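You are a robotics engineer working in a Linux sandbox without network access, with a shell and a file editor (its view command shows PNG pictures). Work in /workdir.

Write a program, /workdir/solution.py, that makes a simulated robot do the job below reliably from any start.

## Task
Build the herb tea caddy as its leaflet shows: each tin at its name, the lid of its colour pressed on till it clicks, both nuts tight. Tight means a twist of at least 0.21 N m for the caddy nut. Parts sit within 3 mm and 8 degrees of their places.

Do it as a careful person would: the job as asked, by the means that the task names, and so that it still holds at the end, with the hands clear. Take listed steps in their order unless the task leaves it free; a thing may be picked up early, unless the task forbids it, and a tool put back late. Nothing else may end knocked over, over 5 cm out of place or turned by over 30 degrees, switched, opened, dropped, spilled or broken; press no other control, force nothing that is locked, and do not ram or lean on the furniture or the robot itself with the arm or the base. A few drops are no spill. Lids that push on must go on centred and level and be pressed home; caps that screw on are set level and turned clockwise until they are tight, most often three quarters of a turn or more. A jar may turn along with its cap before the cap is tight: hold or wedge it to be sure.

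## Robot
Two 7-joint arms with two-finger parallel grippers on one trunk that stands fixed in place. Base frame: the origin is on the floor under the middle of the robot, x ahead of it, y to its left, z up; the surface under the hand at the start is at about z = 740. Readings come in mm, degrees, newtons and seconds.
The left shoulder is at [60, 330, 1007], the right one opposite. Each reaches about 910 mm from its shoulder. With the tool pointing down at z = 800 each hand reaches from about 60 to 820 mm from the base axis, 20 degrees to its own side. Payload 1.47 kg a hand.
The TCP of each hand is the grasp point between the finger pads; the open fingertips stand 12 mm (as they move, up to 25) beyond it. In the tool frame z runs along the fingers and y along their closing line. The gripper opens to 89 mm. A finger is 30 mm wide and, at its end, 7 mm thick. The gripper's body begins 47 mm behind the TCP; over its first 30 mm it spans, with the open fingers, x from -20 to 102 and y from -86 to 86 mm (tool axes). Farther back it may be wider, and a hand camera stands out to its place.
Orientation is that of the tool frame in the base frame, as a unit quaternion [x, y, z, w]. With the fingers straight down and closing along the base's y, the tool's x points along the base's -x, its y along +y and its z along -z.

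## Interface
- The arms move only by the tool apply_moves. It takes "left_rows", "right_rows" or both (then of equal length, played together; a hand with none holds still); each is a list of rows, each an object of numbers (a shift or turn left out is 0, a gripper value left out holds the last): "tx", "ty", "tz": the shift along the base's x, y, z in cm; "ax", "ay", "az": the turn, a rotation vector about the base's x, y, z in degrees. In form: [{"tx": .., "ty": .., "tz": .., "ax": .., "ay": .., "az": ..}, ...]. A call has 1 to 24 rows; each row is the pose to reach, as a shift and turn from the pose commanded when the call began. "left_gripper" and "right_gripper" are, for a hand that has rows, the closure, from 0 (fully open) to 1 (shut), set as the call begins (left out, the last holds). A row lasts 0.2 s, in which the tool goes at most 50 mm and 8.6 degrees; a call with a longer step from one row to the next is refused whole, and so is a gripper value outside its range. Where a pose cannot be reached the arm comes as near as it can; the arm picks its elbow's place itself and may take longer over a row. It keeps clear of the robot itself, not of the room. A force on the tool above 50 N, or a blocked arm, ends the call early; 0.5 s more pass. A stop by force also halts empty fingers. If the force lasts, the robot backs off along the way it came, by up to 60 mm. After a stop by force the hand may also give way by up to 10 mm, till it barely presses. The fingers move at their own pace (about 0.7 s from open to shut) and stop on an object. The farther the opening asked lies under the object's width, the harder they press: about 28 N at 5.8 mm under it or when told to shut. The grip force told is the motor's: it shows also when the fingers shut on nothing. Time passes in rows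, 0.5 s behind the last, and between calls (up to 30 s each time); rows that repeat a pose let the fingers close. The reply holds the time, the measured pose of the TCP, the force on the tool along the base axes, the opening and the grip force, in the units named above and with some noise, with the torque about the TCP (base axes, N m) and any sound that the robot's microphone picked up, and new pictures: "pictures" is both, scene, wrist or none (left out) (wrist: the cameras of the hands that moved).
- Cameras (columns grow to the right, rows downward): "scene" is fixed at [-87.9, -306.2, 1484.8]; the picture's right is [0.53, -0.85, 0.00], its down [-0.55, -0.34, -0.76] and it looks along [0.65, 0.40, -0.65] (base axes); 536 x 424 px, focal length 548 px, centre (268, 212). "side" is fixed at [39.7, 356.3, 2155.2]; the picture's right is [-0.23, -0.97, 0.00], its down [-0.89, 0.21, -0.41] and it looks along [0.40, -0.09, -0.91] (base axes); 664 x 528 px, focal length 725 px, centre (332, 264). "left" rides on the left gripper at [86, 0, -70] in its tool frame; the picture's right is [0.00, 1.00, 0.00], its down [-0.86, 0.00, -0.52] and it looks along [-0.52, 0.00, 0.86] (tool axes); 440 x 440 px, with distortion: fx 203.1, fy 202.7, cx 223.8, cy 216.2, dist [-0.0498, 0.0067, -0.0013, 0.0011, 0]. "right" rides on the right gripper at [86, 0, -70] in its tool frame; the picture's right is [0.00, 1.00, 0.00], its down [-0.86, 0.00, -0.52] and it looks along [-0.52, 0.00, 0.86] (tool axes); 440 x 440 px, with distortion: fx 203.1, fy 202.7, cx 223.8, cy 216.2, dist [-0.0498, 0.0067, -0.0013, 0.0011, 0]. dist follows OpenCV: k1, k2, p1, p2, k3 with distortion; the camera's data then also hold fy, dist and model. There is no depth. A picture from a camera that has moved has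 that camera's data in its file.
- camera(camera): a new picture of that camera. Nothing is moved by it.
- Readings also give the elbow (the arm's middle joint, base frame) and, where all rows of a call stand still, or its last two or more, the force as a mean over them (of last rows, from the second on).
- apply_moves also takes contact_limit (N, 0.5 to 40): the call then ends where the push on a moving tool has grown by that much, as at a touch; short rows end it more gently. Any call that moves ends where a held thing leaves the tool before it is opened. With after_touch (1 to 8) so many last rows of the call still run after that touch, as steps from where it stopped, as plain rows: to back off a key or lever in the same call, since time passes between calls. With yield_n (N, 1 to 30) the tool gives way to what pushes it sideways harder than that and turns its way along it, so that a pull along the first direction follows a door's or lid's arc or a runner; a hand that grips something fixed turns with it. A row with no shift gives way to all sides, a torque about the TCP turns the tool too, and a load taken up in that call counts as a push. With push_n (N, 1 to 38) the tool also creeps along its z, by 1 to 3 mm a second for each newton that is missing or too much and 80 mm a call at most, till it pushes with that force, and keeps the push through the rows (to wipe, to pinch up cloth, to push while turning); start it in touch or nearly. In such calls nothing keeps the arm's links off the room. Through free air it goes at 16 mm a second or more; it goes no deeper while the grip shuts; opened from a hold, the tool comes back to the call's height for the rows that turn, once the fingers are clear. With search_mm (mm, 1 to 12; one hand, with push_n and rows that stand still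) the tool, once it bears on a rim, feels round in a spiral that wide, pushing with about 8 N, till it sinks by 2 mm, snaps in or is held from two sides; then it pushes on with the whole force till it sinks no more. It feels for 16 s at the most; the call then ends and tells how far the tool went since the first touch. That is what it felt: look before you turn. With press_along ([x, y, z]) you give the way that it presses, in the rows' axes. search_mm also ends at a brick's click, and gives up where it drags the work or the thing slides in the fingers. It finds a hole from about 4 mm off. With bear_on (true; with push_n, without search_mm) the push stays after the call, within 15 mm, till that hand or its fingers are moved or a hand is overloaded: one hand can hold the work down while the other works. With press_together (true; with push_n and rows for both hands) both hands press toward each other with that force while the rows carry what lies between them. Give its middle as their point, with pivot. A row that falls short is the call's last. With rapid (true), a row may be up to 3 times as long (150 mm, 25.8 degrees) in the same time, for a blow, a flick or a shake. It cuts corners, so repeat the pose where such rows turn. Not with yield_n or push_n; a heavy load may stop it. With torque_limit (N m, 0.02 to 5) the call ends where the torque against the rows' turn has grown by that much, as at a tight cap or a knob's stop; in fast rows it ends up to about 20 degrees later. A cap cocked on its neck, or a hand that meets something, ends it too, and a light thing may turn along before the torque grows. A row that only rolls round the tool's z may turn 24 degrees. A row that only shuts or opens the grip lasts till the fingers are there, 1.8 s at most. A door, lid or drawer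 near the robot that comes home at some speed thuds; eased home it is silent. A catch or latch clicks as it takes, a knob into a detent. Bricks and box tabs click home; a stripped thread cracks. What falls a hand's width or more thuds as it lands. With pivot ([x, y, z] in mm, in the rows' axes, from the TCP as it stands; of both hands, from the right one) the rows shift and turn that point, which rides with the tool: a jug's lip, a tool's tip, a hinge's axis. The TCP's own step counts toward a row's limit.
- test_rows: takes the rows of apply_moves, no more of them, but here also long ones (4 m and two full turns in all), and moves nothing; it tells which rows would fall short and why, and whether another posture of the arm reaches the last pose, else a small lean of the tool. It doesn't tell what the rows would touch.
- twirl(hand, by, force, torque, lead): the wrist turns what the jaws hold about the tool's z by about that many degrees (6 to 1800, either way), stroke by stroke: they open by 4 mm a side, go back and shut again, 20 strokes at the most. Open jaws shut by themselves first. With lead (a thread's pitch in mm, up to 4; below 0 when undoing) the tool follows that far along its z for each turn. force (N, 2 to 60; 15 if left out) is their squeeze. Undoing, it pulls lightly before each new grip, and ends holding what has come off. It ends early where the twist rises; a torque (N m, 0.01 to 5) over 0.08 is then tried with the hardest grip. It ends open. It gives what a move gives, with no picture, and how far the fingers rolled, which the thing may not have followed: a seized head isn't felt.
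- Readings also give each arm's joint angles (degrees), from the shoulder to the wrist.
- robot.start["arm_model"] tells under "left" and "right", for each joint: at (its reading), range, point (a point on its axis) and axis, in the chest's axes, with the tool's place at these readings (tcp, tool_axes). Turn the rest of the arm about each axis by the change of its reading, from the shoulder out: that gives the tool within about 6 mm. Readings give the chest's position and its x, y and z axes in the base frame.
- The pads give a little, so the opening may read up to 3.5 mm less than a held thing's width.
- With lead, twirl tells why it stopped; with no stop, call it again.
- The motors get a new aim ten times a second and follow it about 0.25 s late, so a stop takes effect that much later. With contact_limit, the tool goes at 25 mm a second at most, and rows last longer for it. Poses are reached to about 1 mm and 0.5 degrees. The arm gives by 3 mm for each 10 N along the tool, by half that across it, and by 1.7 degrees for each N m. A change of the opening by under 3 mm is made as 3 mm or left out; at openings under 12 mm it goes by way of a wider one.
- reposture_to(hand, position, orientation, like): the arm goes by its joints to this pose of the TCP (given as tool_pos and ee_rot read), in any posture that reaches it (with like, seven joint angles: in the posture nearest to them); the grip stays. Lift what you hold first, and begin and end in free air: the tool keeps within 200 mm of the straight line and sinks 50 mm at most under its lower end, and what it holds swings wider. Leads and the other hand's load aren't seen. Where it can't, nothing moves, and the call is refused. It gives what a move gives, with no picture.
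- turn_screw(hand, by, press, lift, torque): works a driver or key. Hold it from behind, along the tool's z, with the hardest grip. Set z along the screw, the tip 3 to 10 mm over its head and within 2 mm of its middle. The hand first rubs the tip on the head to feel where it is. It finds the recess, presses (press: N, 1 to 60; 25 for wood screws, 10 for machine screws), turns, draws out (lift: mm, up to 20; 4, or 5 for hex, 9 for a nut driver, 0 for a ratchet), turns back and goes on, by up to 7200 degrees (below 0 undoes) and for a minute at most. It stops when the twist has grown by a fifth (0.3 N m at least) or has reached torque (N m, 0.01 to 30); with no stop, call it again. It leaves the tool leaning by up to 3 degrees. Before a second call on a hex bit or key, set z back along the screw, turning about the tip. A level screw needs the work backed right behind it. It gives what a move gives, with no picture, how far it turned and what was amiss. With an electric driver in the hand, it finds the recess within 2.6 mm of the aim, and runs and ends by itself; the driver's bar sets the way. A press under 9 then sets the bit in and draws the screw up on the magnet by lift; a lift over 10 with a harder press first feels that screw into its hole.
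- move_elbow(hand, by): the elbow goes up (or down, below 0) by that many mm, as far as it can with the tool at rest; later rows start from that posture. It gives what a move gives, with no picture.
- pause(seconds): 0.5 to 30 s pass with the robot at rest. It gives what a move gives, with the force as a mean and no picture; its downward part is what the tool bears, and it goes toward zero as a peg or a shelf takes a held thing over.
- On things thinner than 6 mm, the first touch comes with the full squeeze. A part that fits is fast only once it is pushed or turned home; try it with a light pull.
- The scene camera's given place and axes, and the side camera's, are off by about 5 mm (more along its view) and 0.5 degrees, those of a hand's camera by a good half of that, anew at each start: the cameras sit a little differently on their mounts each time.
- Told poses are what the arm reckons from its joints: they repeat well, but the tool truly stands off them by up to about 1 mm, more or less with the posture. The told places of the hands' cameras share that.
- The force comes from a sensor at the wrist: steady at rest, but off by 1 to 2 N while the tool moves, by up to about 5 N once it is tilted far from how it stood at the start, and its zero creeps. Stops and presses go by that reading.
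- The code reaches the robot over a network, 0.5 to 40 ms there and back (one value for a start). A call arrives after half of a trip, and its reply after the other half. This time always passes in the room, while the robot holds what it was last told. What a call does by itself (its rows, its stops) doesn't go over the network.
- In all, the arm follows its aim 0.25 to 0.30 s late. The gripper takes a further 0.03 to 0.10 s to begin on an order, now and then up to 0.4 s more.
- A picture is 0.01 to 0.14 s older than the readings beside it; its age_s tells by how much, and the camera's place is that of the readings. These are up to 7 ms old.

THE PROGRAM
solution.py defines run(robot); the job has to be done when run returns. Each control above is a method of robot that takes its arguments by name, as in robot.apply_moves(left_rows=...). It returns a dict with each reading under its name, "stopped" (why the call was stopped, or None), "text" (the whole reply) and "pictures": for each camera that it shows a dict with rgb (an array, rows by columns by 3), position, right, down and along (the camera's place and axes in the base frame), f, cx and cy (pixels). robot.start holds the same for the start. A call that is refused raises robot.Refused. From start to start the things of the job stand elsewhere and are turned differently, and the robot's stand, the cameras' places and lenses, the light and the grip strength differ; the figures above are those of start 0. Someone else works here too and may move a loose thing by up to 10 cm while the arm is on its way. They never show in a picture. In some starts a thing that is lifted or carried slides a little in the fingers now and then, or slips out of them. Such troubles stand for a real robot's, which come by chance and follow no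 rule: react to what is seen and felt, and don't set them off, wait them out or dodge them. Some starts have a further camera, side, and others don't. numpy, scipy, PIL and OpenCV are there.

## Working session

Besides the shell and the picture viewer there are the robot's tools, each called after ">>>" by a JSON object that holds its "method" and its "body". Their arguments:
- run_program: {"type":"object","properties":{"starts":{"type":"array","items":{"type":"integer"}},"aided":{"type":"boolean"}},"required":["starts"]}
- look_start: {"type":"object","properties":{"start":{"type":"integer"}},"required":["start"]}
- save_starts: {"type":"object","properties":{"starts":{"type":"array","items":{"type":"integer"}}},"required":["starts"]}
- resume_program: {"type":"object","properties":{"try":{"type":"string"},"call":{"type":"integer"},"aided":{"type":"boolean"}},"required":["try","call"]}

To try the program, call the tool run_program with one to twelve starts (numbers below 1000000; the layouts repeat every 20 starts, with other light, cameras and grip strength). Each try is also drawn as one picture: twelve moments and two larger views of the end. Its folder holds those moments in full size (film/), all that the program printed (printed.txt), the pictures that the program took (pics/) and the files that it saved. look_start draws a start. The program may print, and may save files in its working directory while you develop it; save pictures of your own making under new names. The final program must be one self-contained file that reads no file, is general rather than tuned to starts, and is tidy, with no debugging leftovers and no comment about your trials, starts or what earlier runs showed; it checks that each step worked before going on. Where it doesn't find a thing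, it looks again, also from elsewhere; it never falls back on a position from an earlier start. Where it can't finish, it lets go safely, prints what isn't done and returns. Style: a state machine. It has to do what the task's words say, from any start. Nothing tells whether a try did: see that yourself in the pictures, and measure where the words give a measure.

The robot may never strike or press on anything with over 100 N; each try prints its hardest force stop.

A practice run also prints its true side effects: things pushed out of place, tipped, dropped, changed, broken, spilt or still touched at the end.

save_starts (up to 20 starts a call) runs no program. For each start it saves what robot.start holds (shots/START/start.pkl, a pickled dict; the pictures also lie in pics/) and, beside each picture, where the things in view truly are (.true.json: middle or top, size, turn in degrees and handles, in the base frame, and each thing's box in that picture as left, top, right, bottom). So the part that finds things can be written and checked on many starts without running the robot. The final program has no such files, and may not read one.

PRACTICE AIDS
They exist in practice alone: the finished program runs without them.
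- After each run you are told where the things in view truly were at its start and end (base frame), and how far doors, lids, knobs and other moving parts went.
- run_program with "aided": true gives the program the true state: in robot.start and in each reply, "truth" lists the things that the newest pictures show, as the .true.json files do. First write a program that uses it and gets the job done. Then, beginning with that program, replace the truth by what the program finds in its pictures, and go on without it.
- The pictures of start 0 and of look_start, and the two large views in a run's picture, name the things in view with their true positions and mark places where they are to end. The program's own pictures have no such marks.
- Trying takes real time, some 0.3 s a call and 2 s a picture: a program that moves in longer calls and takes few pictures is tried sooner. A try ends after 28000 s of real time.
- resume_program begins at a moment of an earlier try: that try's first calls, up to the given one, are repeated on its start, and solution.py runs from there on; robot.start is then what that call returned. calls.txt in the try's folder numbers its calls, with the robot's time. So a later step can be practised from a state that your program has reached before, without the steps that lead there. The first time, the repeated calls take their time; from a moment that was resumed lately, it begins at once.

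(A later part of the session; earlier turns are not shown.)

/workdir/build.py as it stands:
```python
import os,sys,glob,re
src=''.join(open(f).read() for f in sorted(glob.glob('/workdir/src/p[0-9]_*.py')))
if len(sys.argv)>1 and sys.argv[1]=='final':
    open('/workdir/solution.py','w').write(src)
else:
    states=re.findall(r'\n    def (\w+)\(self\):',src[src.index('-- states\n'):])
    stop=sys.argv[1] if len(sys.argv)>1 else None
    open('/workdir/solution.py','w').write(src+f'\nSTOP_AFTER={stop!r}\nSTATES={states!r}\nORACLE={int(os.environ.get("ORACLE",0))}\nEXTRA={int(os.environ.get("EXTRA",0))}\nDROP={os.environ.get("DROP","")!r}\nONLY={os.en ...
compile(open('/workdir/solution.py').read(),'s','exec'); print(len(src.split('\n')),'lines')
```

```bash
cd /workdir && cat src/p2_shapes.py
```

```text
# ---------------------------------------------------------------- shapes

class Solid:
    """A block given by its half sizes or, with round=True, a drum about its z."""

    def __init__(self, centre, half, round=False, turn=(0, 0, 0)):
        self.pose = Pose(centre, rot(turn))
        self.half = np.array(half, float)
        self.round = round

    def distance(self, points):
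        q = np.abs(self.pose.into(points))
        if self.round:
            q = np.stack([np.hypot(q[..., 0], q[..., 1]), q[..., 2]], -1) - self.half[1:]
        else:
            q = q - self.half
        return np.linalg.norm(np.maximum(q, 0), axis=-1) + np.minimum(q.max(-1), 0)

    def hides(self, eye, points, margin):
        """Whether the solid, grown by margin, lies between the eye and each point."""
        start = self.pose.into(eye)
        ray = self.pose.into(points) - start + 1e-9
        half = np.maximum(self.half + margin, 0.01)
        one, two = (-half - start) / ray, (half - start) / ray
        enter, leave = np.minimum(one, two).max(-1), np.maximum(one, two).min(-1)
        if self.round:
            a, b = (ray[:, :2] ** 2).sum(-1), ray[:, :2] @ start[:2]
            root = np.sqrt(np.maximum(b * b - a * (start[:2] @ start[:2] - half[0] ** 2), 0))
            enter, leave = np.maximum(enter, (-b - root) / a), np.minimum(leave, (-b + root) / a)
        return (enter < leave) & (enter < 1) & (leave > 0)

    def skin(self, spacing):
        """Points spread over the surface."""
        steps = [np.linspace(-h, h, max(2, math.ceil(2 * h / spacing) + 1)) for h in self.half]
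        grid = np.stack(np.meshgrid(*steps), -1).reshape(-1, 3)
        grid = grid[(np.abs(grid) > self.half - 1e-6).any(1)]
        if self.round:
            grid[:, :2] = unit(grid[:, :2]) * np.abs(grid[:, :2]).max(1, keepdims=True)
        return self.pose.out(grid)


def block(x, y, z):
    """A block from its three spans; a single number stands for a span about zero."""
    spans = np.array([(-s, s) if np.isscalar(s) else s for s in (x, y, z)], float)
    return Solid(spans.mean(1), np.abs(spans[:, 1] - spans[:, 0]) / 2)


def drum(radius, low, high, x=0.0):
    return Solid((x, 0, (low + high) / 2), (radius, radius, (high - low) / 2), round=True)


def line(a, b, spacing=5.0):
    """Edge marks along a line: rows of point, direction and whether it is a bright streak."""
    a, b = np.array(a, float), np.array(b, float)
    count = max(2, round(norm(b - a) / spacing))
    shares = (np.arange(count)[:, None] + 1) / (count + 1)
    return np.hstack([a + (b - a) * shares, np.tile(unit(b - a), (count, 1)), 0 * shares])


def ring(radius, z, count=32, x=0.0, streak=False):
    a = np.arange(count) * 2 * math.pi / count
    cos, sin = np.cos(a), np.sin(a)
    return np.stack([x + radius * cos, radius * sin, z + 0 * a, -sin, cos, 0 * a, streak + 0 * a], 1)


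def rectangle(x, y, z, spacing=5.0):
    corners = [(x[0], y[0], z), (x[1], y[0], z), (x[1], y[1], z), (x[0], y[1], z)]
    return np.vstack([line(corners[i - 1], corners[i], spacing) for i in range(4)])


SIGNS = (-1, 1)
UPRIGHT, ON_END, ON_SIDE = (0, 0, 0), (0, 90, 0), (90, 0, 0)


class Shape:
    """A kind of thing, with its origin in the middle of its top and its z up.

    solids give its bulk, marks its visible edges and paint its colours. rests lists the ways it
    may lie, each as a turn, the period of its looks about the vertical and how far it may lean.
    A part has a width between the fingers, and a divider has slots, given by points within them.
    """

    def __init__(self, solids, marks=(), paint=(), rests=(), width=None, slots=()):
        self.solids, self.paint, self.rests, self.width, self.slots = solids, paint, rests, width, slots
        self.marks = np.vstack([np.zeros((0, 7)), *marks])
        corners = np.vstack([s.skin(1000) for s in solids])
        self.radius = float(np.linalg.norm(corners, axis=1).max())
        self.skin = np.vstack([s.skin(max(6, min(self.radius / 12, s.half.max() * 0.7))) for s in solids])
        self.height = -float(corners[:, 2].min())
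        self.round = solids[0].round
        self.spots = [(colour, s.skin(max(5, s.half.max() / 5))) for colour, s in paint]

    def edges(self, eye):
        """The marks, and the outlines that its drums show to this eye."""
        found = [self.marks]
        for s in self.solids if self.round else ():
            radius, far = s.half[0], max(norm(eye[:2]), s.half[0] + 0.1)
            for sign in SIGNS:
                way = spin(heading(eye) + sign * math.degrees(math.acos(radius / far)))[:, 0]
                foot = s.pose.p + way * radius
                found.append(line(foot - UP * s.half[2], foot + UP * s.half[2], 4.0))
        return np.vstack(found)


CELLS = {"pink": (60, 30), "green": (0, 30), "yellow": (-60, 30),
         "orange": (60, -30), "purple": (0, -30), "blue": (-60, -30)}
BOX_DEPTH = 37.0
STUD_X, STUD_TOP = 122.3, 20.0
FOOT_TOP = 7.0


def box_shape():
    solids = [block(102, 74, (-49, -BOX_DEPTH))]
    marks, paint = [], [("wood", block(102, 74, (-20, 0)))]
    for s in SIGNS:
        lug = block((s * 102, s * 136), 17.5, (-16, 0))
        solids += [block(102, (s * 56, s * 74), (-49, 0)), block((s * 86, s * 102), 74, (-49, 0)),
                   lug, drum(3, 0, STUD_TOP, s * STUD_X)]
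        paint.append(("wood", lug))
        marks += [line((-102, s * 74, 0), (102, s * 74, 0), 7),
                  line((s * 136, -17.5, 0), (s * 136, 17.5, 0))]
        for t in SIGNS:
            marks += [line((s * 102, t * 20, 0), (s * 102, t * 74, 0)),
                      line((s * 86, t * 5, 0), (s * 86, t * 56, 0)),
                      line((s * 103, t * 17.5, 0), (s * 136, t * 17.5, 0))]
    for colour, (x, y) in CELLS.items():
        near, far = math.copysign(61, y), math.copysign(73, y)
        paint.append((colour, block((x - 24, x + 24), (near + y / 20, far - y / 20), (0, 1.2))))
        marks.append(line((x - 26, math.copysign(56, y), 0), (x + 26, math.copysign(56, y), 0)))
        if colour != "orange":
            marks.append(line((x - 26, near, 1.2), (x + 26, near, 1.2), 7))
            marks += [line((x + s * 26, near, 1.2), (x + s * 26, far, 1.2), 4) for s in SIGNS]
    return Shape(solids, marks, paint, [(UPRIGHT, 360, 0)])


def divider_shape(half, top_slots):
    body = block(half, 4, (-36.5, 0))
    cuts = [-half] + [x + s * 4.3 for x in top_slots for s in SIGNS] + [half]
    marks = [rectangle(span, (-4, 4), 0, 4) for span in zip(cuts[::2], cuts[1::2])]
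    for s in SIGNS:
        marks.append(line((-half, s * 4, -36.5), (half, s * 4, -36.5), 8))
        marks += [line((t * half, s * 4, -36.5), (t * half, s * 4, 0)) for t in SIGNS]
        marks += [line((x, s * 4, -18), (x, s * 4, 0)) for x in cuts[1:-1]]
        if not top_slots:
            marks += [line((t * 4.3, s * 4, -36.5), (t * 4.3, s * 4, -18)) for t in SIGNS]
    paint = [("pale", block(half, 4, (-2, 0))), ("pale", body)]
    slots = [(x, 0, z - (0 if top_slots else 18.5)) for x in top_slots or (0,) for z in (-6, -9, -12)]
    return Shape([body], marks, paint, [(UPRIGHT, 180, 0), (ON_SIDE, 360, 25)], 8.0, slots)


def tin_shape(colour):
    body, neck = drum(23, -60, -8), drum(21.4, -8, 0)
    marks = [ring(20.5, -0.3, 40, streak=True), ring(23, -60), ring(23, -8.5, 24)]
    paint = [(colour, body), ("tinted", drum(18, -1, 0))]
    shape = Shape([body, neck], marks, paint, [(UPRIGHT, 0, 15), (ON_END, 360, 0)], 45.8)
    lower = drum(23, -60, -36).skin(6)
    shape.spots = [(colour, lower[lower[:, 2] < -37]), shape.spots[1], ("plain", ring(21.5, -4)[:, :3])]
    return shape


def lid_shape(colour):
    body = drum(24.4, -14, 0)
    marks = [ring(24.0, -0.3, 48), ring(24.4, -14)]
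    return Shape([body], marks, [(colour, body)], [(UPRIGHT, 0, 15), (ON_END, 180, 0)], 49.0)


def nut_shape():
    body = drum(13.8, -8.9, 0)
    marks = [ring(13.9, 0, 40), ring(13.8, -8.9), ring(3.3, 0, 12)]
    return Shape([body, drum(8, -14, -8.9)], marks, [("brass", body)], [(UPRIGHT, 0, 0), (ON_END, 180, 0)], 27.3)


def handle_shape():
    grip, foot = block(66, 9, (-14, 0)), -76.0
    solids, marks = [grip], []
    for s in SIGNS:
        solids += [block((s * 100, s * 136), 16, (-82, foot)),
                   Solid((s * 85, 0, -39), (2, 8.6, 40), turn=(0, -s * 21.3, 0))]
        marks += [rectangle((s * 100, s * 136), (-16, 16), foot, 4),
                  ring(3.3, foot, 10, s * STUD_X),
                  line((s * 72, -8.6, -2), (s * 72, 8.6, -2), 4)]
        marks += [line((-64, s * 9, z), (64, s * 9, z), 7) for z in (-1.5, -12.5)]
        marks += [line((s * 101, t * 8.6, foot), (s * 72.5, t * 8.6, -3), 7) for t in SIGNS]
    return Shape(solids, marks, [("wood", grip)], [(UPRIGHT, 180, 0), ((95, 0, 0), 360, 8)], 18.0)


def leaflet_shape():
    """A card that leans back, toward its x. Its origin is the middle of its lower edge."""
    card = Pose(R=rot((0, 30, 0)))

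    def patch(y, z, half):
        return Solid(card.out((0, y, z)), half, turn=(0, 30, 0))

    corners = card.out([(0, -212, 0), (0, 212, 0), (0, 212, 302), (0, -212, 302)])
    pictures = [(152, 35, 28), (25, 40, 38), (-127, 40, 44)]
    pictures += [(y, 118, 32) for y in (152, 51, -51, -152)]
    solids = [Solid(card.out((2, 0, 151)), (2, 212, 151), turn=(0, 30, 0)),
              block((20, 150), 208, (-5, 20))]
    marks = [line(corners[i - 1], corners[i], 10) for i in range(4)]
    paint = [("tinted", patch(y, z, (6, half, 12))) for y, z, half in pictures]
    return Shape(solids, marks, paint, [((0, 0, -40), 80, 0)])


def mat_shape(x, y):
    body = block(x, y, (-9, 0))
    return Shape([body], [rectangle((-x, x), (-y, y), 0, 8)], [("mat", body)], [(UPRIGHT, 180, 0)])


def stands_shape(half):
    """The small blocks between which a divider stands at first."""
    solids = [block((x - 8, x + 8), 13, (-36.5, -23)) for x in (-0.64 * half, 0.64 * half)]
    return Shape(solids)


def gripper_solids(gap):
    """The hand in the tool's frame, from the fingertips to the wrist."""
    tip, side = tip_length(gap), gap / 2
    solids = []
    for s in SIGNS:
        solids += [block(15, (s * side, s * (side + 7)), (tip - 8, tip)),
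                   block(15, (s * side, s * (side + 14)), (tip - 43, tip - 8)),
                   block(17, (s * side, s * (side + 24)), (tip - 62, tip - 43)),
                   block(20, (s * 10, s * (side + 42)), (-85, min(-40, tip - 62)))]
    return solids + [block((-30, 22), 54, (-170, -47)), drum(52, -300, -170), block((22, 102), 22, (-112, -57))]


@functools.cache
def hand_shape(gap):
    return Shape(gripper_solids(gap))


def hand(tool, gap):
    return Thing("hand", hand_shape(round(gap)), tool)


class Thing:
    """A shape at a pose, with the views that have shown it there."""

    def __init__(self, name, shape, pose=None):
        self.name, self.shape, self.pose = name, shape, pose
        self.views = []
        self.skinned = (None, None, None)

    def at(self, pose):
        return Thing(self.name, self.shape, pose)

    def distance(self, points):
        local = self.pose.into(points)
        return np.min([s.distance(local) for s in self.shape.solids], axis=0)

    def hides(self, eye, points, margin):
        hidden = np.zeros(len(points), bool)
        rays, toward = unit(points - eye), self.pose.p - eye
        near = toward @ toward - (rays @ toward) ** 2 < (self.shape.radius + 5) ** 2
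        if near.any():
            eye, local = self.pose.into(eye), self.pose.into(points[near])
            hidden[near] = np.any([s.hides(eye, local, margin) for s in self.shape.solids], axis=0)
        return hidden

    def surface(self):
        """Points on its surface, and the lowest and highest corner of the box round them."""
        if self.skinned[0] is not self.pose:
            skin = self.pose.out(self.shape.skin)
            self.skinned = (self.pose, skin, np.array([skin.min(0), skin.max(0)]))
        return self.skinned[1:]

    def clearance(self, other, most):
        """The room between the two things, counted up to most."""
        for a, b in ((self, other), (other, self)):
            (skin, bounds), (low, high) = a.surface(), b.surface()[1]
            if (bounds[0] > high + most).any() or (bounds[1] < low - most).any():
                break
            near = skin[((skin > low - max(most, 0)) & (skin < high + max(most, 0))).all(1)]
            if len(near):
                most = min(most, b.distance(near).min())
        return most

    @property
    def bottom(self):
        return self.surface()[1][0, 2]

    @property
    def middle(self):
        return self.pose.p - self.pose.z * self.shape.height / 2

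    @property
    def flipped(self):
        """Its pose with top and bottom exchanged."""
        return self.pose.turned(rot(self.pose.x * 180), self.middle)

    @property
    def tilt(self):
        return angle(self.pose.z, UP)
```

```bash
cd /workdir && cat src/p3_vision.py
```

```text
# ---------------------------------------------------------------- pictures

# Middle hue, half range of hues, least and greatest saturation.
COLOURS = {"pink": (340, 24, 0.13, 0.85), "green": (110, 38, 0.25, 1.1),
           "yellow": (50, 14, 0.44, 1.1), "orange": (22, 14, 0.50, 1.1),
           "purple": (274, 26, 0.22, 1.1), "blue": (223, 19, 0.30, 1.1),
           "wood": (25, 14, 0.33, 1.1), "pale": (40, 12, 0.20, 0.80),
           "brass": (48, 16, 0.25, 1.1), "tinted": (0, 360, 0.27, 1.1),
           "mat": (160, 55, 0.07, 0.36), "plain": (0, 360, -1.0, 0.30),
           "ground": (0, 360, -1.0, 0.42)}


def ramp(value, width):
    return np.clip(0.5 + value / width, 0, 1)


def sample(image, pixels, method=cv2.INTER_LINEAR):
    grid = np.asarray(pixels, np.float32)
    return cv2.remap(image, grid if grid.ndim == 3 else grid[:, None], None, method)


class Camera:
    """A hand camera: its lens, its place on the tool and its colour balance."""

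    def __init__(self, picture, tool):
        axes = Rotation.from_matrix(np.array([picture["right"], picture["down"], picture["along"]], float).T)
        self.mount = tool.inverse() @ Pose(picture["position"], axes.as_matrix())
        self.focal = np.array([picture["f"], picture.get("fy", picture["f"])])
        self.centre = np.array([picture["cx"], picture["cy"]])
        self.dist = np.array(picture.get("dist", [0] * 5), float)
        self.rows, self.columns = picture["rgb"].shape[:2]
        grid = np.stack(np.meshgrid(np.arange(0, self.columns, 4), np.arange(0, self.rows, 4)), -1)
        flat = cv2.undistortPoints((grid.reshape(-1, 1, 2) + 1.5 - self.centre) / self.focal,
                                   np.eye(3), self.dist)[:, 0]
        self.rays = np.column_stack([flat, np.ones(len(flat))])
        self.balance = np.ones(3, np.float32)

    def take_balance(self, pictures):
        """Make the brighter of the greyish surfaces in these pictures neutral."""
        pixels = np.vstack([cv2.blur(p, (5, 5))[:self.rows * 3 // 4:3, ::3].reshape(-1, 3) for p in pictures])
        top, low = pixels.max(1).astype(float), pixels.min(1)
        grey = (top - low < 0.25 * top) & (top > 50) & (top < 240)
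        if grey.sum() > 200:
            pixels = pixels[grey & (top >= np.median(top[grey]))].astype(np.float32)
            self.balance = 1 / np.median(pixels / pixels.mean(1, keepdims=True), axis=0)

    def project(self, local):
        depth = local[..., 2]
        x, y = (local[..., i] / np.maximum(depth, 1.0) for i in (0, 1))
        k1, k2, p1, p2, k3 = self.dist
        r = np.minimum(x * x + y * y, 9.0)
        bent = np.stack([x * k + 2 * p1 * x * y + p2 * (r + 2 * x * x),
                         y * k + p1 * (r + 2 * y * y) + 2 * p2 * x * y], -1)
        return np.where(depth[..., None] > 15, np.clip(bent * self.focal + self.centre, -99, 999), -99)


class View:
    """A picture of a hand camera, with the tool's pose and the solids of its fingers."""

    def __init__(self, camera, rgb, tool, fingers):
        self.camera, self.rgb, self.tool, self.fingers = camera, rgb, tool, fingers
        self.image = cv2.GaussianBlur(self.rgb.astype(np.float32), (0, 0), 0.7)
        self.maps = {}

    @property
    def pose(self):
        return self.tool @ self.camera.mount

    def project(self, points):
        return self.camera.project(self.pose.into(points))

    def colour(self, name):
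        """How much each pixel has this colour, from 0 to 1."""
        if "hsv" not in self.maps:
            smooth = cv2.GaussianBlur(self.image, (0, 0), 0.7) * self.camera.balance
            self.maps["hsv"] = cv2.split(cv2.cvtColor(smooth + 3, cv2.COLOR_RGB2HSV))
        if name not in self.maps:
            hue, saturation, value = self.maps["hsv"]
            middle, half, least, most = COLOURS[name]
            self.maps[name] = (ramp(half - np.abs(wrap(hue - middle)), 8) * ramp(value - 24, 12)
                               * ramp(saturation - least, 0.08) * ramp(most - saturation, 0.08))
        return self.maps[name]

    def hidden(self, points, things, margin=2.0):
        eye = self.pose.p
        local, lens = self.tool.into(points), self.camera.mount.p
        return np.any([s.hides(lens, local, 0.8) for s in self.fingers]
                      + [t.hides(eye, points, margin) for t in things], axis=0)

    def shows(self, points, thing, others):
        """Which of these points of the thing can be seen."""
        u = self.project(points)
        seen = (u > 5).all(1) & (u < np.subtract(self.rgb.shape[1::-1], 6)).all(1)
        if seen.any():
            inside = points[seen]
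            ahead = inside + unit(self.pose.p - inside) * 1.5
            hidden = self.hidden(ahead, others, 0.0) | self.hidden(ahead + (ahead - inside) * 5, others)
            seen[seen] = ~(hidden | thing.hides(self.pose.p, inside, -0.6))
        return seen

    def open_pixels(self, things):
        """1 where the picture shows neither the hand nor any of the things."""
        camera, far = self.camera, self.pose.out(self.camera.rays * 2000)
        if "hand" not in self.maps:
            self.maps["hand"] = self.hidden(far, [])
        for thing in things:
            if thing.pose not in self.maps:
                self.maps[thing.pose] = thing.hides(self.pose.p, far, 1.0)
        clear = ~np.any([self.maps[key] for key in ["hand"] + [t.pose for t in things]], axis=0)
        clear = clear.reshape(-1, math.ceil(camera.columns / 4)).astype(np.float32)
        return cv2.resize(clear, (camera.columns, camera.rows))

    def edges(self, marks, reach):
        """Look across each mark for the edge, up to reach pixels off.

        Gives the pixels found, the directions across the marks and where an edge was there.
        """
        u = self.project(marks[:, :3])
        along = unit(self.project(marks[:, :3] + marks[:, 3:6] * 0.5) - u)
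        across = along[:, ::-1] * [-1, 1]
        steps = np.arange(-reach - 2.5, reach + 2.51, 0.25)
        grid = u[:, None] + steps[:, None] * across[:, None]
        profile = sum(sample(self.image, grid + k * along[:, None], cv2.INTER_CUBIC)
                      for k in (-1.2, 0, 1.2)) / 3
        white = profile.min(2)
        strength = np.where(marks[:, 6:] > 0, white[:, 8:-8] - (white[:, :-16] + white[:, 16:]) / 2,
                            np.linalg.norm(profile[:, 10:-6] - profile[:, 6:-10], axis=2))
        left, middle, right = strength[:, :-2], strength[:, 1:-1], strength[:, 2:]
        offsets = steps[9:-9]
        merit = np.where((middle >= left) & (middle > right), middle, 0)
        best = np.argmax(merit * np.exp(-0.8 * (offsets / reach) ** 2), axis=1)
        a, b, c = (v[np.arange(len(best)), best] for v in (left, middle, right))
        offset = offsets[best] + np.clip(0.125 * (a - c) / (a - 2 * b + c - 1e-6), -0.2, 0.2)
        return u + offset[:, None] * across, across, merit[np.arange(len(best)), best] > 6


# ---------------------------------------------------------------- fitting shapes to pictures

# How far a pose may be off: three shifts in mm, then three turns in degrees.
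LOOSE = (20, 20, 10, 10, 10, 10)
STANDING = (20, 20, 5, 0.1, 0.1, 10)
RESTING = (20, 20, 3, 0.5, 0.5, 10)
SEATED = (10, 10, 0.3, 0.3, 0.3, 3)
SLIDING = (20, 20, 0.02, 0.01, 0.01, 10)
HELD_OUT = (3, 3, 3, 4, 4, 4)
HELD_ASKEW = (2, 1, 3, 12, 4, 2)
HELD_FAST = (0.5, 0.2, 0.5, 0.1, 0.3, 0.1)
HELD_LOOSELY = (0.7, 0.2, 4, 0.1, 2, 0.1)
HELD_LEVEL = (0.05, 0.05, 4, 0.05, 0.05, 0.05)
COARSE, FINE = (6, 4, 3, 2, 1.5), (3, 2, 1.5, 1.5)
# The merits from which a thing counts as found, no other views are taken and no other pose is tried.
FOUND, LIKELY, SURE = 0.18, 0.3, 0.42


def visible_marks(thing, view, others):
    marks = thing.shape.edges(thing.pose.into(view.pose.p))
    marks = np.hstack([thing.pose.out(marks[:, :3]), marks[:, 3:6] @ thing.pose.R.T, marks[:, 6:]])
    return marks[view.shows(marks[:, :3], thing, others)]


def fit(things, views, others, slack, reaches=FINE, axes=np.eye(3), camera=None):
    """Move the things, within the slack along these axes, till their edges match the views.

    With camera, that camera's place on its tool is adjusted along with them.
    """
    count = 6 * len(things)
    spread = np.array(list(slack) * len(things) + ([3, 3, 3, 0.5, 0.5, 0.5] if camera else []), float)
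    moved = np.zeros(len(spread))
    for reach in reaches:
        slopes, misses = [], []
        for k, thing in enumerate(things):
            rest = list(others) + things[:k] + things[k + 1:]
            for view in views:
                marks = visible_marks(thing, view, rest)
                if len(marks) < 4:
                    continue
                found, across, good = view.edges(marks, reach)
                points, found, across = marks[good, :3], found[good], across[good]
                now = view.project(points)
                pull = np.stack([((view.project(points + d * 0.1) - now) * across).sum(1) * 10
                                 for d in np.eye(3)], 1)
                slope = np.zeros((len(points), len(spread)))
                turn = np.radians(np.cross(points - thing.pose.p, pull))
                slope[:, 6 * k:6 * k + 6] = np.hstack([pull @ axes, turn @ axes])
                if view.camera is camera:
                    eye = view.pose
                    turn = np.radians(np.cross(points - eye.p, pull))
                    slope[:, count:] = -np.hstack([pull @ eye.R, turn @ eye.R])
                slopes.append(slope)
                misses.append(((found - now) * across).sum(1))
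        if not slopes:
            return
        slope, miss, step = np.vstack(slopes), np.concatenate(misses), 0 * moved
        for scale in (reach, reach / 2, reach / 4, reach / 4):
            weighted = slope.T / (1 + ((miss - slope @ step) / scale) ** 2) / max(1, reach / 2) ** 2
            step = np.linalg.solve(weighted @ slope + np.diag(spread ** -2),
                                   weighted @ miss - moved / spread ** 2)
        moved += step
        for thing, part in zip(things, step.reshape(-1, 6)):
            turn = rot(axes @ part[3:])
            if thing.shape.round:
                turn = swing(thing.pose.z, turn @ thing.pose.z)
            thing.pose = thing.pose.turned(turn).shifted(axes @ part[:3])
        if camera:
            camera.mount = camera.mount @ Pose(step[-6:-3], rot(step[-3:]))


def evidence(thing, views, others):
    """The share of its edges and of its colours that show where the thing is thought to be.

    The edges along each of its axes are counted apart, so that the many long ones cannot make up for the ends.
    """
    hits, counts, spots = np.zeros(3), np.zeros(3), {}
    for view in views:
        marks = visible_marks(thing, view, others)
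        if len(marks) < 4:
            continue
        found, _, good = view.edges(marks, 2.5)
        good &= np.linalg.norm(found - view.project(marks[:, :3]), axis=1) < 1.0
        ways = np.abs(marks[:, 3:6] @ thing.pose.R).argmax(1)
        hits += np.bincount(ways[good], minlength=3)
        counts += np.bincount(ways, minlength=3)
        for colour, points in thing.shape.spots:
            points = thing.pose.out(points)
            points = points[view.shows(points, thing, others)]
            if len(points):
                spots.setdefault(colour, []).append(sample(view.colour(colour), view.project(points)))
    chief = thing.shape.spots[0][0]
    shares = [np.vstack(values).mean() if colour == chief else 0.3 + 0.7 * np.vstack(values).mean()
              for colour, values in spots.items()]
    if not shares:
        return 0.0, 0.0
    weights = np.sqrt(counts)
    edges = np.prod(((hits + 0.5) / (counts + 2)) ** (weights / weights.sum()))
    return edges, math.prod(shares) ** (1 / len(shares))


def merit(thing, views, others):
    edges, colours = evidence(thing, views, others)
    return edges * colours


def shows_underside(part, view, others):
    """Whether the upper face of a lid or a nut has the dark ring of its underside, and is not smooth."""
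    body = part.shape.solids[0]
    face = part.pose.shifted(-part.pose.z * 2 * body.half[2] * (part.tilt > 90))
    rings = np.array([face.out(ring(body.half[0] - inward, 0, 24)[:, :3]) for inward in range(8, 0, -1)])
    seen = view.shows(rings[-1], part, others)
    if seen.sum() < 16:
        return part.tilt > 90
    light = sample(view.image, view.project(rings))[:, seen].sum(2) + 1
    return np.percentile((np.minimum.accumulate(light) / light).min(0), 20) < 0.73


def slots_filled(divider, views):
    """How much of the divider's colour the views show where its slots should be."""
    points = divider.pose.out(divider.shape.slots)
    return np.mean([sample(view.colour("pale"), view.project(points)) for view in views])


def poses_near(thing, flips):
    """Other poses from which a fit may come out better."""
    pose, foot = thing.pose, thing.pose.out(-UP * thing.shape.height)
    ways = [spin(heading(pose.y) + a)[:, 0] for a in range(0, 360, 90)]
    poses = [pose.shifted(way * 7) for way in ways]
    if thing.shape.round and thing.tilt < 45:
        poses += [pose.turned(swing(pose.z, UP), about) for about in (foot, pose.p)]
        poses += [pose.turned(rot(way * 10), foot) for way in ways]
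    if not thing.shape.round and thing.tilt > 45:
        poses += [pose.turned(rot(pose.x * s * 10), about) for s in SIGNS for about in (foot, pose.p)]
    return poses + [thing.flipped] * flips


class Search:
    """Views laid over each other on level planes, to find a thing by its outline and colours.

    A thing that may have fallen can lean, and lie the other way up or at the table's very edge.
    """

    def __init__(self, thing, views, others, low, high, fallen):
        self.thing, self.shape, self.views, self.others = thing, thing.shape, views, others
        self.cell = max(3.0, self.shape.radius / 40)
        self.open = [view.open_pixels(others) for view in views]
        self.ground = np.stack(np.meshgrid(*(np.arange(a, b, self.cell) for a, b in zip(low, high))), -1)
        self.planes, self.fallen = {}, fallen
        self.table = self.table_top()

    def table_top(self):
        """1 within the outline of the largest stretches of bare table or mat."""
        bare = cv2.morphologyEx(np.uint8(self.plane("ground", TABLE) > 0.5), cv2.MORPH_OPEN, np.ones((5, 5)))
        outlines = cv2.findContours(bare, cv2.RETR_EXTERNAL, cv2.CHAIN_APPROX_SIMPLE)[0]
        large = [line for line in outlines if cv2.contourArea(line) > 0.3 * max(map(cv2.contourArea, outlines))]
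        top = np.zeros_like(bare)
        if large:
            cv2.fillConvexPoly(top, cv2.convexHull(np.vstack(large)), 1)
        return (cv2.dilate if self.fallen else cv2.erode)(top, np.ones([1 + 2 * round(18 / self.cell)] * 2))

    def plane(self, colour, z):
        """How much of the colour the views show at this height, as a mean over those that see it."""
        if (colour, z) not in self.planes:
            points = np.dstack([self.ground, np.full(self.ground.shape[:2], z)]).astype(np.float32)
            total = looks = 0
            for view, clear in zip(self.views, self.open):
                u = view.project(points)
                total = total + sample(view.colour(colour) * clear, u)
                looks = looks + sample(0.7 * clear + 0.3 * view.open_pixels([]), u)
            self.planes[colour, z] = total / (looks + 0.3)
        return self.planes[colour, z]

    def match(self, lie):
        """For each place on the ground, how well the shape fits there when it lies so."""
        cells = math.ceil((self.shape.radius + 12) / self.cell)
        steps = np.arange(-cells, cells + 1) * self.cell
        patch = np.stack(np.meshgrid(steps, steps, [0.0]), -1)[:, :, 0]
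        cues, scores = {}, []
        for colour, solid in self.shape.paint:
            cues.setdefault((colour, round(lie.out(solid.pose.p)[2])), []).append(solid)
        for (colour, z), solids in cues.items():
            gap = np.min([s.distance(lie.into(patch + UP * z)) for s in solids], axis=0)
            inside, halo = gap < 0.3, (gap > self.cell) & (gap < self.cell + 8)
            if inside.sum() > 20:
                side = np.round(np.arctan2(*np.gradient(gap)) * 2 / math.pi).astype(int) % 4
                halo = halo / (1 + np.bincount(side[halo], minlength=4)[side])
                kernel = (inside / inside.sum() - halo / halo.sum()).astype(np.float32)
                scores.append(cv2.filter2D(self.plane(colour, z), -1, kernel, borderType=cv2.BORDER_CONSTANT))
        return scores[0] * np.mean([0.3 + 0.7 * score.clip(0) for score in scores[1:]] or [1.0], axis=0)

    def guesses(self, rest, floor):
        """The likeliest poses of the shape in one of its ways to lie."""
        turn, period, _ = rest
        lift = floor - (self.shape.skin @ rot(turn).T)[:, 2].min()
        step = min(20.0, 200 * self.cell / self.shape.radius)
        lie = Pose(UP * lift + rot(turn)[:, 2] * LEVEL * self.shape.height / 2, rot(turn))
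        lies = [Pose(R=spin(yaw)) @ lie for yaw in np.linspace(0, period, max(1, round(period / step)), endpoint=False)]
        scores = np.array([self.match(lie) for lie in lies]) * self.table
        least = max(0.04, 0.45 * scores.max())
        for _ in range(3):
            k, row, column = np.unravel_index(np.argmax(scores), scores.shape)
            if scores[k, row, column] < least:
                return
            place = self.ground[row, column]
            yield lies[k].shifted([*place, 0])
            scores[:, np.linalg.norm(self.ground - place, axis=2) < 0.6 * self.shape.radius] = 0

    def possible(self, thing):
        """Whether it would lie on the table there, neither in the air nor within a part."""
        if not sample(self.table, [(thing.middle[:2] - self.ground[0, 0]) / self.cell], cv2.INTER_NEAREST):
            return False
        borne = thing.bottom < TABLE + 28 or any(thing.clearance(other, 9.0) < 8 for other in self.others)
        if self.shape.width and not (borne and thing.bottom > TABLE - 12):
            return False
        share, most = (0.5, 0.2) if self.shape.round else (0.75, 0.02)
        core = thing.middle + share * (thing.surface()[0] - thing.middle)
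        return all((other.distance(core) < 0).mean() < most for other in self.others if other.shape.width)

    def tried(self, starts, slack):
        """The merit and the pose of the best fit from these starts."""
        first = self.thing.at(starts[0])
        views = [view for view in self.views if len(visible_marks(first, view, self.others)) > 12]
        best = (0.0, None)
        for start in starts:
            trial = self.thing.at(start)
            fit([trial], views, self.others, slack, COARSE)
            score = merit(trial, views, self.others)
            if score > best[0] and self.possible(trial):
                best = (score, trial.pose)
        return best

    def best(self, floor):
        """The merit and the pose of the best fit on a floor of about that height."""
        best = (0.0, None)
        for rest in self.shape.rests:
            turn, _, lean = rest
            lean = max(lean, 15 * self.fallen)
            slack = LOOSE if lean else RESTING if self.shape.width else STANDING
            found = (0.0, None)
            for pose in self.guesses(rest, floor):
                middle, axes = self.thing.at(pose).middle, (pose.x, pose.y)[:1 + (self.shape.round or self.fallen)]
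                starts = [pose] + [pose.turned(rot(axis * s * lean)) for axis in axes for s in SIGNS if lean]
                if self.shape.width and not self.shape.round:
                    starts += [pose.shifted(pose.x * s * 9) for s in SIGNS]
                if turn == ON_END:
                    starts = [pose.turned(spin(a), middle) for a in range(0, 360, 45)]
                    starts += [start.shifted(start.z * self.shape.height / 4) for start in starts]
                elif turn != UPRIGHT and self.shape.width:
                    starts += [start.turned(spin(180), middle) for start in starts]
                found = max(found, self.tried(starts, slack), key=first_item)
            while found[1]:
                best = max(best, found, key=first_item)
                flips = bool(self.shape.width) and (turn != UPRIGHT or self.fallen and self.shape.round)
                again = self.tried(poses_near(self.thing.at(found[1]), flips), slack)
                found = again if again[0] > found[0] + 0.02 else (0.0, None)
            if best[0] > SURE and self.thing.at(best[1]).tilt < 30:
                break
        return best
```

```bash
cd /workdir && export OMP_NUM_THREADS=1 OPENBLAS_NUM_THREADS=1 && python build.py && python -c "import ast;ast.parse(open('solution.py').read())" && cat dev/shim.py && cat lg && cp -r src dev/src_035
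```

```text
2074 lines


# ================= development shim =================
import pickle, time, traceback
np.set_printoptions(suppress=True, precision=1, linewidth=200)
DEV = dict(calls=0, pics=0, log=[], job=None, t0=time.process_time())
def ps(P, tool=False):
    return '[%.1f %.1f %.1f|%.1f/%.1f]' % (*P.p, heading(P.x), 180 - angle(P.z, UP) if tool else angle(P.z, UP))
_ask = Link.ask
def ask(self, control, **a):
    DEV['calls'] += 1
    r = _ask(self, control, **a)
    if control == 'camera':
        DEV['pics'] += 1; DEV['truth'] = r.get('truth')
        if DEV['pics'] == 1: print('TRUTH', str(DEV['truth'])[:300], list(r))
        return r
    if 'left_tool_pos' in r:
        n = a.get('hand') or ('left' if 'left_rows' in a else 'right')
        extra = [l for l in r['text'].split('\n') if not l.startswith(('clock', 'left_', 'right_', 'chest', 'left j', 'right j'))]
        extra = '|'.join(extra).replace("the force on the tool changed by as much as was asked; the commanded pose now lies on the row's line, as far along as the tool got", 'TOUCH')
        P = Pose(r[n + '_tool_pos'], Rotation.from_quat(r[n + '_ee_rot']).as_matrix())
        J = np.array(r[n + '_joint angles']); DEV['J'] = np.maximum(DEV.get('J', 0), np.abs(J))
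        if np.abs(J[[0, 2, 4, 6]]).max() > 160 or control == 'reposture_to': extra += ' J%s' % J.round()
        opts = {k: (round(v, 2) if isinstance(v, float) else v) for k, v in a.items() if not k.endswith('_rows') and k != 'press_along'}
        print('      #%d %s n%d %s -> %s F%s T%.2f g%.1f/%.0f %s' % (DEV['calls'], n[0], len(a.get(n + '_rows', ())), opts or '', ps(P, True), r[n + '_force'], r[n + '_wrist_torque'][2], r[n + '_finger_gap'], r[n + '_finger_force'], extra[:260]))
    return r
Link.ask = ask
_look = Arm.look
def look(self):
    v = _look(self); v.index = DEV['pics']; v.gap = self.gap
    DEV['log'].append(dict(kind='view', index=v.index, call=DEV['calls'], arm=self.name, tool=(v.tool.p, v.tool.R), gap=self.gap, truth=DEV['truth'], held=self.held and (self.held.name, self.hold.p, self.hold.R), state=DEV.get('states', [0])[-1], rgb=cv2.imencode('.png', v.rgb)[1]))
    return v
Arm.look = look
def snap(tag):
    j = DEV['job']; sc = j.scene
    T = [(t.name, t.pose.p, t.pose.R) for t in (sc.box, sc.leaflet, *sc.parts, *sc.mats) if t.pose]
    cams = {a.name: dict(mount=(a.camera.mount.p, a.camera.mount.R), focal=a.camera.focal, centre=a.camera.centre, dist=a.camera.dist, balance=a.camera.balance) for a in (j.left, j.right)}
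    DEV['log'].append(dict(kind='snap', tag=tag, pics=DEV['pics'], call=DEV['calls'], things=T, cams=cams, part=j.part.name))
_refit = Scene.refit
def refit(self, thing, views, slack, starts=(), axes=np.eye(3), enough=SURE):
    before = thing.pose
    DEV['log'].append(dict(kind='refit', name=thing.name, before=(before.p, before.R), views=[v.index for v in views], slack=slack, axes=axes))
    ok = _refit(self, thing, views, slack, starts, axes, enough)
    e, c = evidence(thing, views[-1:], self.others(thing))
    print('    refit %s v%d(%d) %s e%.2f c%.2f d%s r%s -> %s' % (thing.name, views[-1].index, len(views), 'ok' if ok else 'FAIL', e, c, (thing.pose.p - before.p) @ axes, rotvec(thing.pose.R @ before.R.T) @ axes, ps(thing.pose)))
    snap('refit ' + thing.name)
    return oracle(thing, before, ok, views[-1], self.others(thing))
NAMES = {'herb caddy box': 'box', 'chamomile tin': 'yellow tin', 'mint tin': 'green tin', 'horchata tin': 'pink tin', 'aniseed tin': 'blue tin', 'guayusa tin': 'purple tin', 'verbena tin': 'orange tin', 'caddy handle': 'handle'}
def entries(t):
    if isinstance(t, dict):
        return [t] if 'centre' in t else [e for v in t.values() for e in entries(v)]
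    return [e for v in t for e in entries(v)] if isinstance(t, (list, tuple)) else []
def oracle(thing, before, ok, view, others):
    n = thing.name.replace('first ', '').replace('second ', '')
    E = [e for e in entries(DEV.get('truth')) if NAMES.get(e['name'], e['name'].replace('tin lid', 'lid')) == n]
    if not E: return ok
    q = min(E, key=lambda e: norm(e['centre'] - thing.middle)); c = np.array(q['centre'], float)
    if n == 'box':
        DEV['bias'] = (thing.pose.p - c - UP * 15) if ok and norm(thing.pose.p - c - UP * 15) < 4 else DEV.get('bias', 0)
        print('        true box d%s yaw%.1f' % (thing.pose.p - c - UP * 15, wrap(heading(thing.pose.x) - q['yaw'], 180))); return ok
    d = thing.middle - c; dt = thing.tilt - q['tilt']
    dy = 0 if thing.shape.round else wrap(heading(thing.pose.x) - q['yaw'], 180)
    bad = not ok or norm(d * LEVEL) > 3.2 or abs(d[2]) > 3 or abs(dt) > 4
    print('        true %s d%s tilt%.0f(%d) yaw%.1f %s' % (n, d, dt, q['tilt'], dy, 'MISS' if bad else ''))
    if not (ORACLE and bad) or q['tilt'] > 40 or norm(thing.at(before).middle - c) > 15: return ok
    DEV.setdefault('miss', []).append('%s/%s' % (n, DEV['states'][-1][0]))
    flat = swing(before.z, UP) @ before.R; flat = flat if thing.shape.round else spin(-wrap(heading(flat[:, 0]) - q['yaw'], 180)) @ flat
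    held = DEV['job'].arm.held is thing
    axes = [view.tool.y * s for s in SIGNS] if held else [spin(a)[:, 0] for a in range(0, 360, 15)]
    P = [Pose(c + R[:, 2] * thing.shape.height / 2, R) for R in (rot(a * q['tilt']) @ flat for a in axes)]
    thing.pose = max(P, key=lambda p: merit(thing.at(p), [view], others))
    return True
_grip = Arm.grip
def grip(self, gap):
    state = DEV.get('states', [[0]])[-1][0]
    if EXTRA and state in ('release', 'set_down') and gap > 0: self.look()
    _grip(self, gap)
    if EXTRA and state == 'pick' and gap == 0: self.look()
Arm.grip = grip
Scene.refit = refit
_find = Scene.find
def find(self, thing, views, *a):
    t = time.process_time(); ok = _find(self, thing, views, *a)
    print('    find %s %s' % (thing.name, 'e%.2f c%.2f ' % evidence(thing, views, self.others(thing)) + ps(thing.pose) if ok else 'NONE'), '%.0fs' % (time.process_time() - t))
    return ok
Scene.find = find
_flip = Scene.try_flipped
def try_flipped(self, part, views):
    trial, others, before = part.at(part.flipped), self.others(part), part.pose
    fit([trial], views, others, RESTING, COARSE)
    a, b = evidence(part, views, others), evidence(trial, views, others); _flip(self, part, views)
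    print('    flip? %s as is e%.2f c%.2f flipped e%.2f c%.2f %s' % (part.name, *a, *b, 'FLIPPED' if part.pose is not before else ''))
Scene.try_flipped = try_flipped
_plan = Planner.plan
def plan(self, part):
    t = time.process_time(); p = _plan(self, part)
    if not p: print('    plan %s NONE' % part.name); return p
    tool = part.pose @ p.grip
    print('    plan %s %s tool %s tw%.0f slack%.0f pitch%.0f gap%.0f spot %s %.1fs' % (part.name, p.arm.name, ps(tool, True), p.arm.twist(tool), p.arm.slack(tool), angle(p.grip.z, -UP), p.gap, p.spot and ps(p.spot), time.process_time() - t))
    return p
Planner.plan = plan
class Stop(BaseException): pass
def wrap_state(name):
    f = getattr(Job, name)
    def g(self):
        print('  %s: %s  (call %d, pic %d, clock %.0f, cpu %.0f)' % (name.upper(), self.part.name, DEV['calls'], DEV['pics'], self.link.reply['clock'], time.process_time() - DEV['t0']))
        DEV.setdefault('states', []).append((name, self.part.name))
        if name == 'choose' and STOP_AFTER and (STOP_AFTER == 'survey' or any(p.done and p.name == STOP_AFTER for p in self.scene.parts)): raise Stop
        try:
            return f(self)
        except (ArithmeticError, AttributeError, TypeError, ValueError, LookupError) as e:
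            print(traceback.format_exc()); DEV.setdefault('troubles', []).append(traceback.format_exc()[-200:]); raise Trouble('BUG')
        except Trouble as e:
            print('  !!TROUBLE', e); DEV.setdefault('troubles', []).append('%s/%s: %s' % (self.part.name, name, str(e)[:70])); raise
        finally:
            snap(name)
    g.__name__ = name
    setattr(Job, name, g)
if DROP:
    _carry = Job.carry
    def carry(self):
        part, arm = self.part, self.arm
        rng = DEV.setdefault('rng', np.random.default_rng(int(abs(self.scene.box.pose.p[1]) * 10 + self.scene.box.pose.p[0] * 1000)))
        if hasattr(part, 'dropped') or not any(w in part.name for w in DROP.split(',')): return _carry(self)
        part.dropped = True
        goal = self.plan.spot or self.scene.target(part)
        p = arm.aim.p + (goal.p - arm.aim.p) * LEVEL * rng.uniform(0, 0.5) + UP * 28
        p[0] = max(p[0], 540)
        way = arm.leaning(p, 0) + spin(rng.uniform(0, 360))[:, 0] * math.tan(math.radians(rng.uniform(15, 50))) + 0.2 * arm.radial(p)
        try: arm.move(arm.drawn_in(arm.posed(p, unit(way), arm.twist(arm.aim))))
        except Trouble: pass
        print('   DROPPING', part.name, ps(part.pose)); DEV.setdefault('troubles', []).append('DROP')
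        arm.held = None; arm.grip(FULL_GAP); arm.held = part
        raise Trouble('dropped')
    Job.carry = carry
if ORACLE or DROP:
    MOST_TROUBLES = 5
    _finish = Job.finish
    def finish(self):
        if self.part.done: return _finish(self)
        DEV.setdefault('skipped', []).append(self.part.name)
        for p in self.scene.parts:
            if p is self.part or p.tin is self.part: p.done, p.seat = True, None
        self.inspected = True
        return self.choose
    Job.finish = finish
for _n in STATES: wrap_state(_n)
_init = Job.__init__
def init(self, robot):
    _init(self, robot); DEV['job'] = self
    if ONLY:
        self.inspected = 'lid' not in ONLY
        for p in self.scene.parts: p.done = not any(w in p.name for w in ONLY.split(','))
Job.__init__ = init
_run = run
def run(robot):
    try:
        _run(robot)
    except Stop:
        pass
    except Exception:
        print(traceback.format_exc()); DEV.setdefault('troubles', []).append(traceback.format_exc()[-400:])
    pickle.dump(DEV['log'], open('log.pkl', 'wb'))
    j = DEV['job']
    for a in (j.left, j.right):
        print('mount', a.name, a.camera.mount.p)
    print(' ' * 2600)
    print('J', DEV.get('J'), 'rss %d MB' % (__import__('resource').getrusage(0).ru_maxrss / 1024))
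    print('SUMMARY calls %d pics %d clock %.0f cpu %.0f searches %d; skipped %s; miss %s; not done %s; troubles %s' % (DEV['calls'], DEV['pics'], j.link.reply['clock'], time.process_time() - DEV['t0'], sum(s[0] == 'search' for s in DEV['states']), DEV.get('skipped'), DEV.get('miss'), [p.name for p in j.scene.parts if not p.done][:3], DEV.get('troubles')))
#!/bin/bash
# lg RUN PATTERN [N] [occurrence]
f=$(ls -d /workdir/runs/$1*|head -1)/printed.txt
grep -v '^ *$' $f | sed -e "s/'contact_limit': /cl/; s/'[a-z]*_gripper': /gr/; s/stopped in row/row/; s/(left hand): //; s/(right hand): //; s/^ *//; s/(call.*clock/(t/; s/, cpu.*)/)/" | cut -c1-${W:-200} | awk -v p="$2" -v k=${4:-1} '$0~p{c++} c>=k' | head -${3:-40}
```

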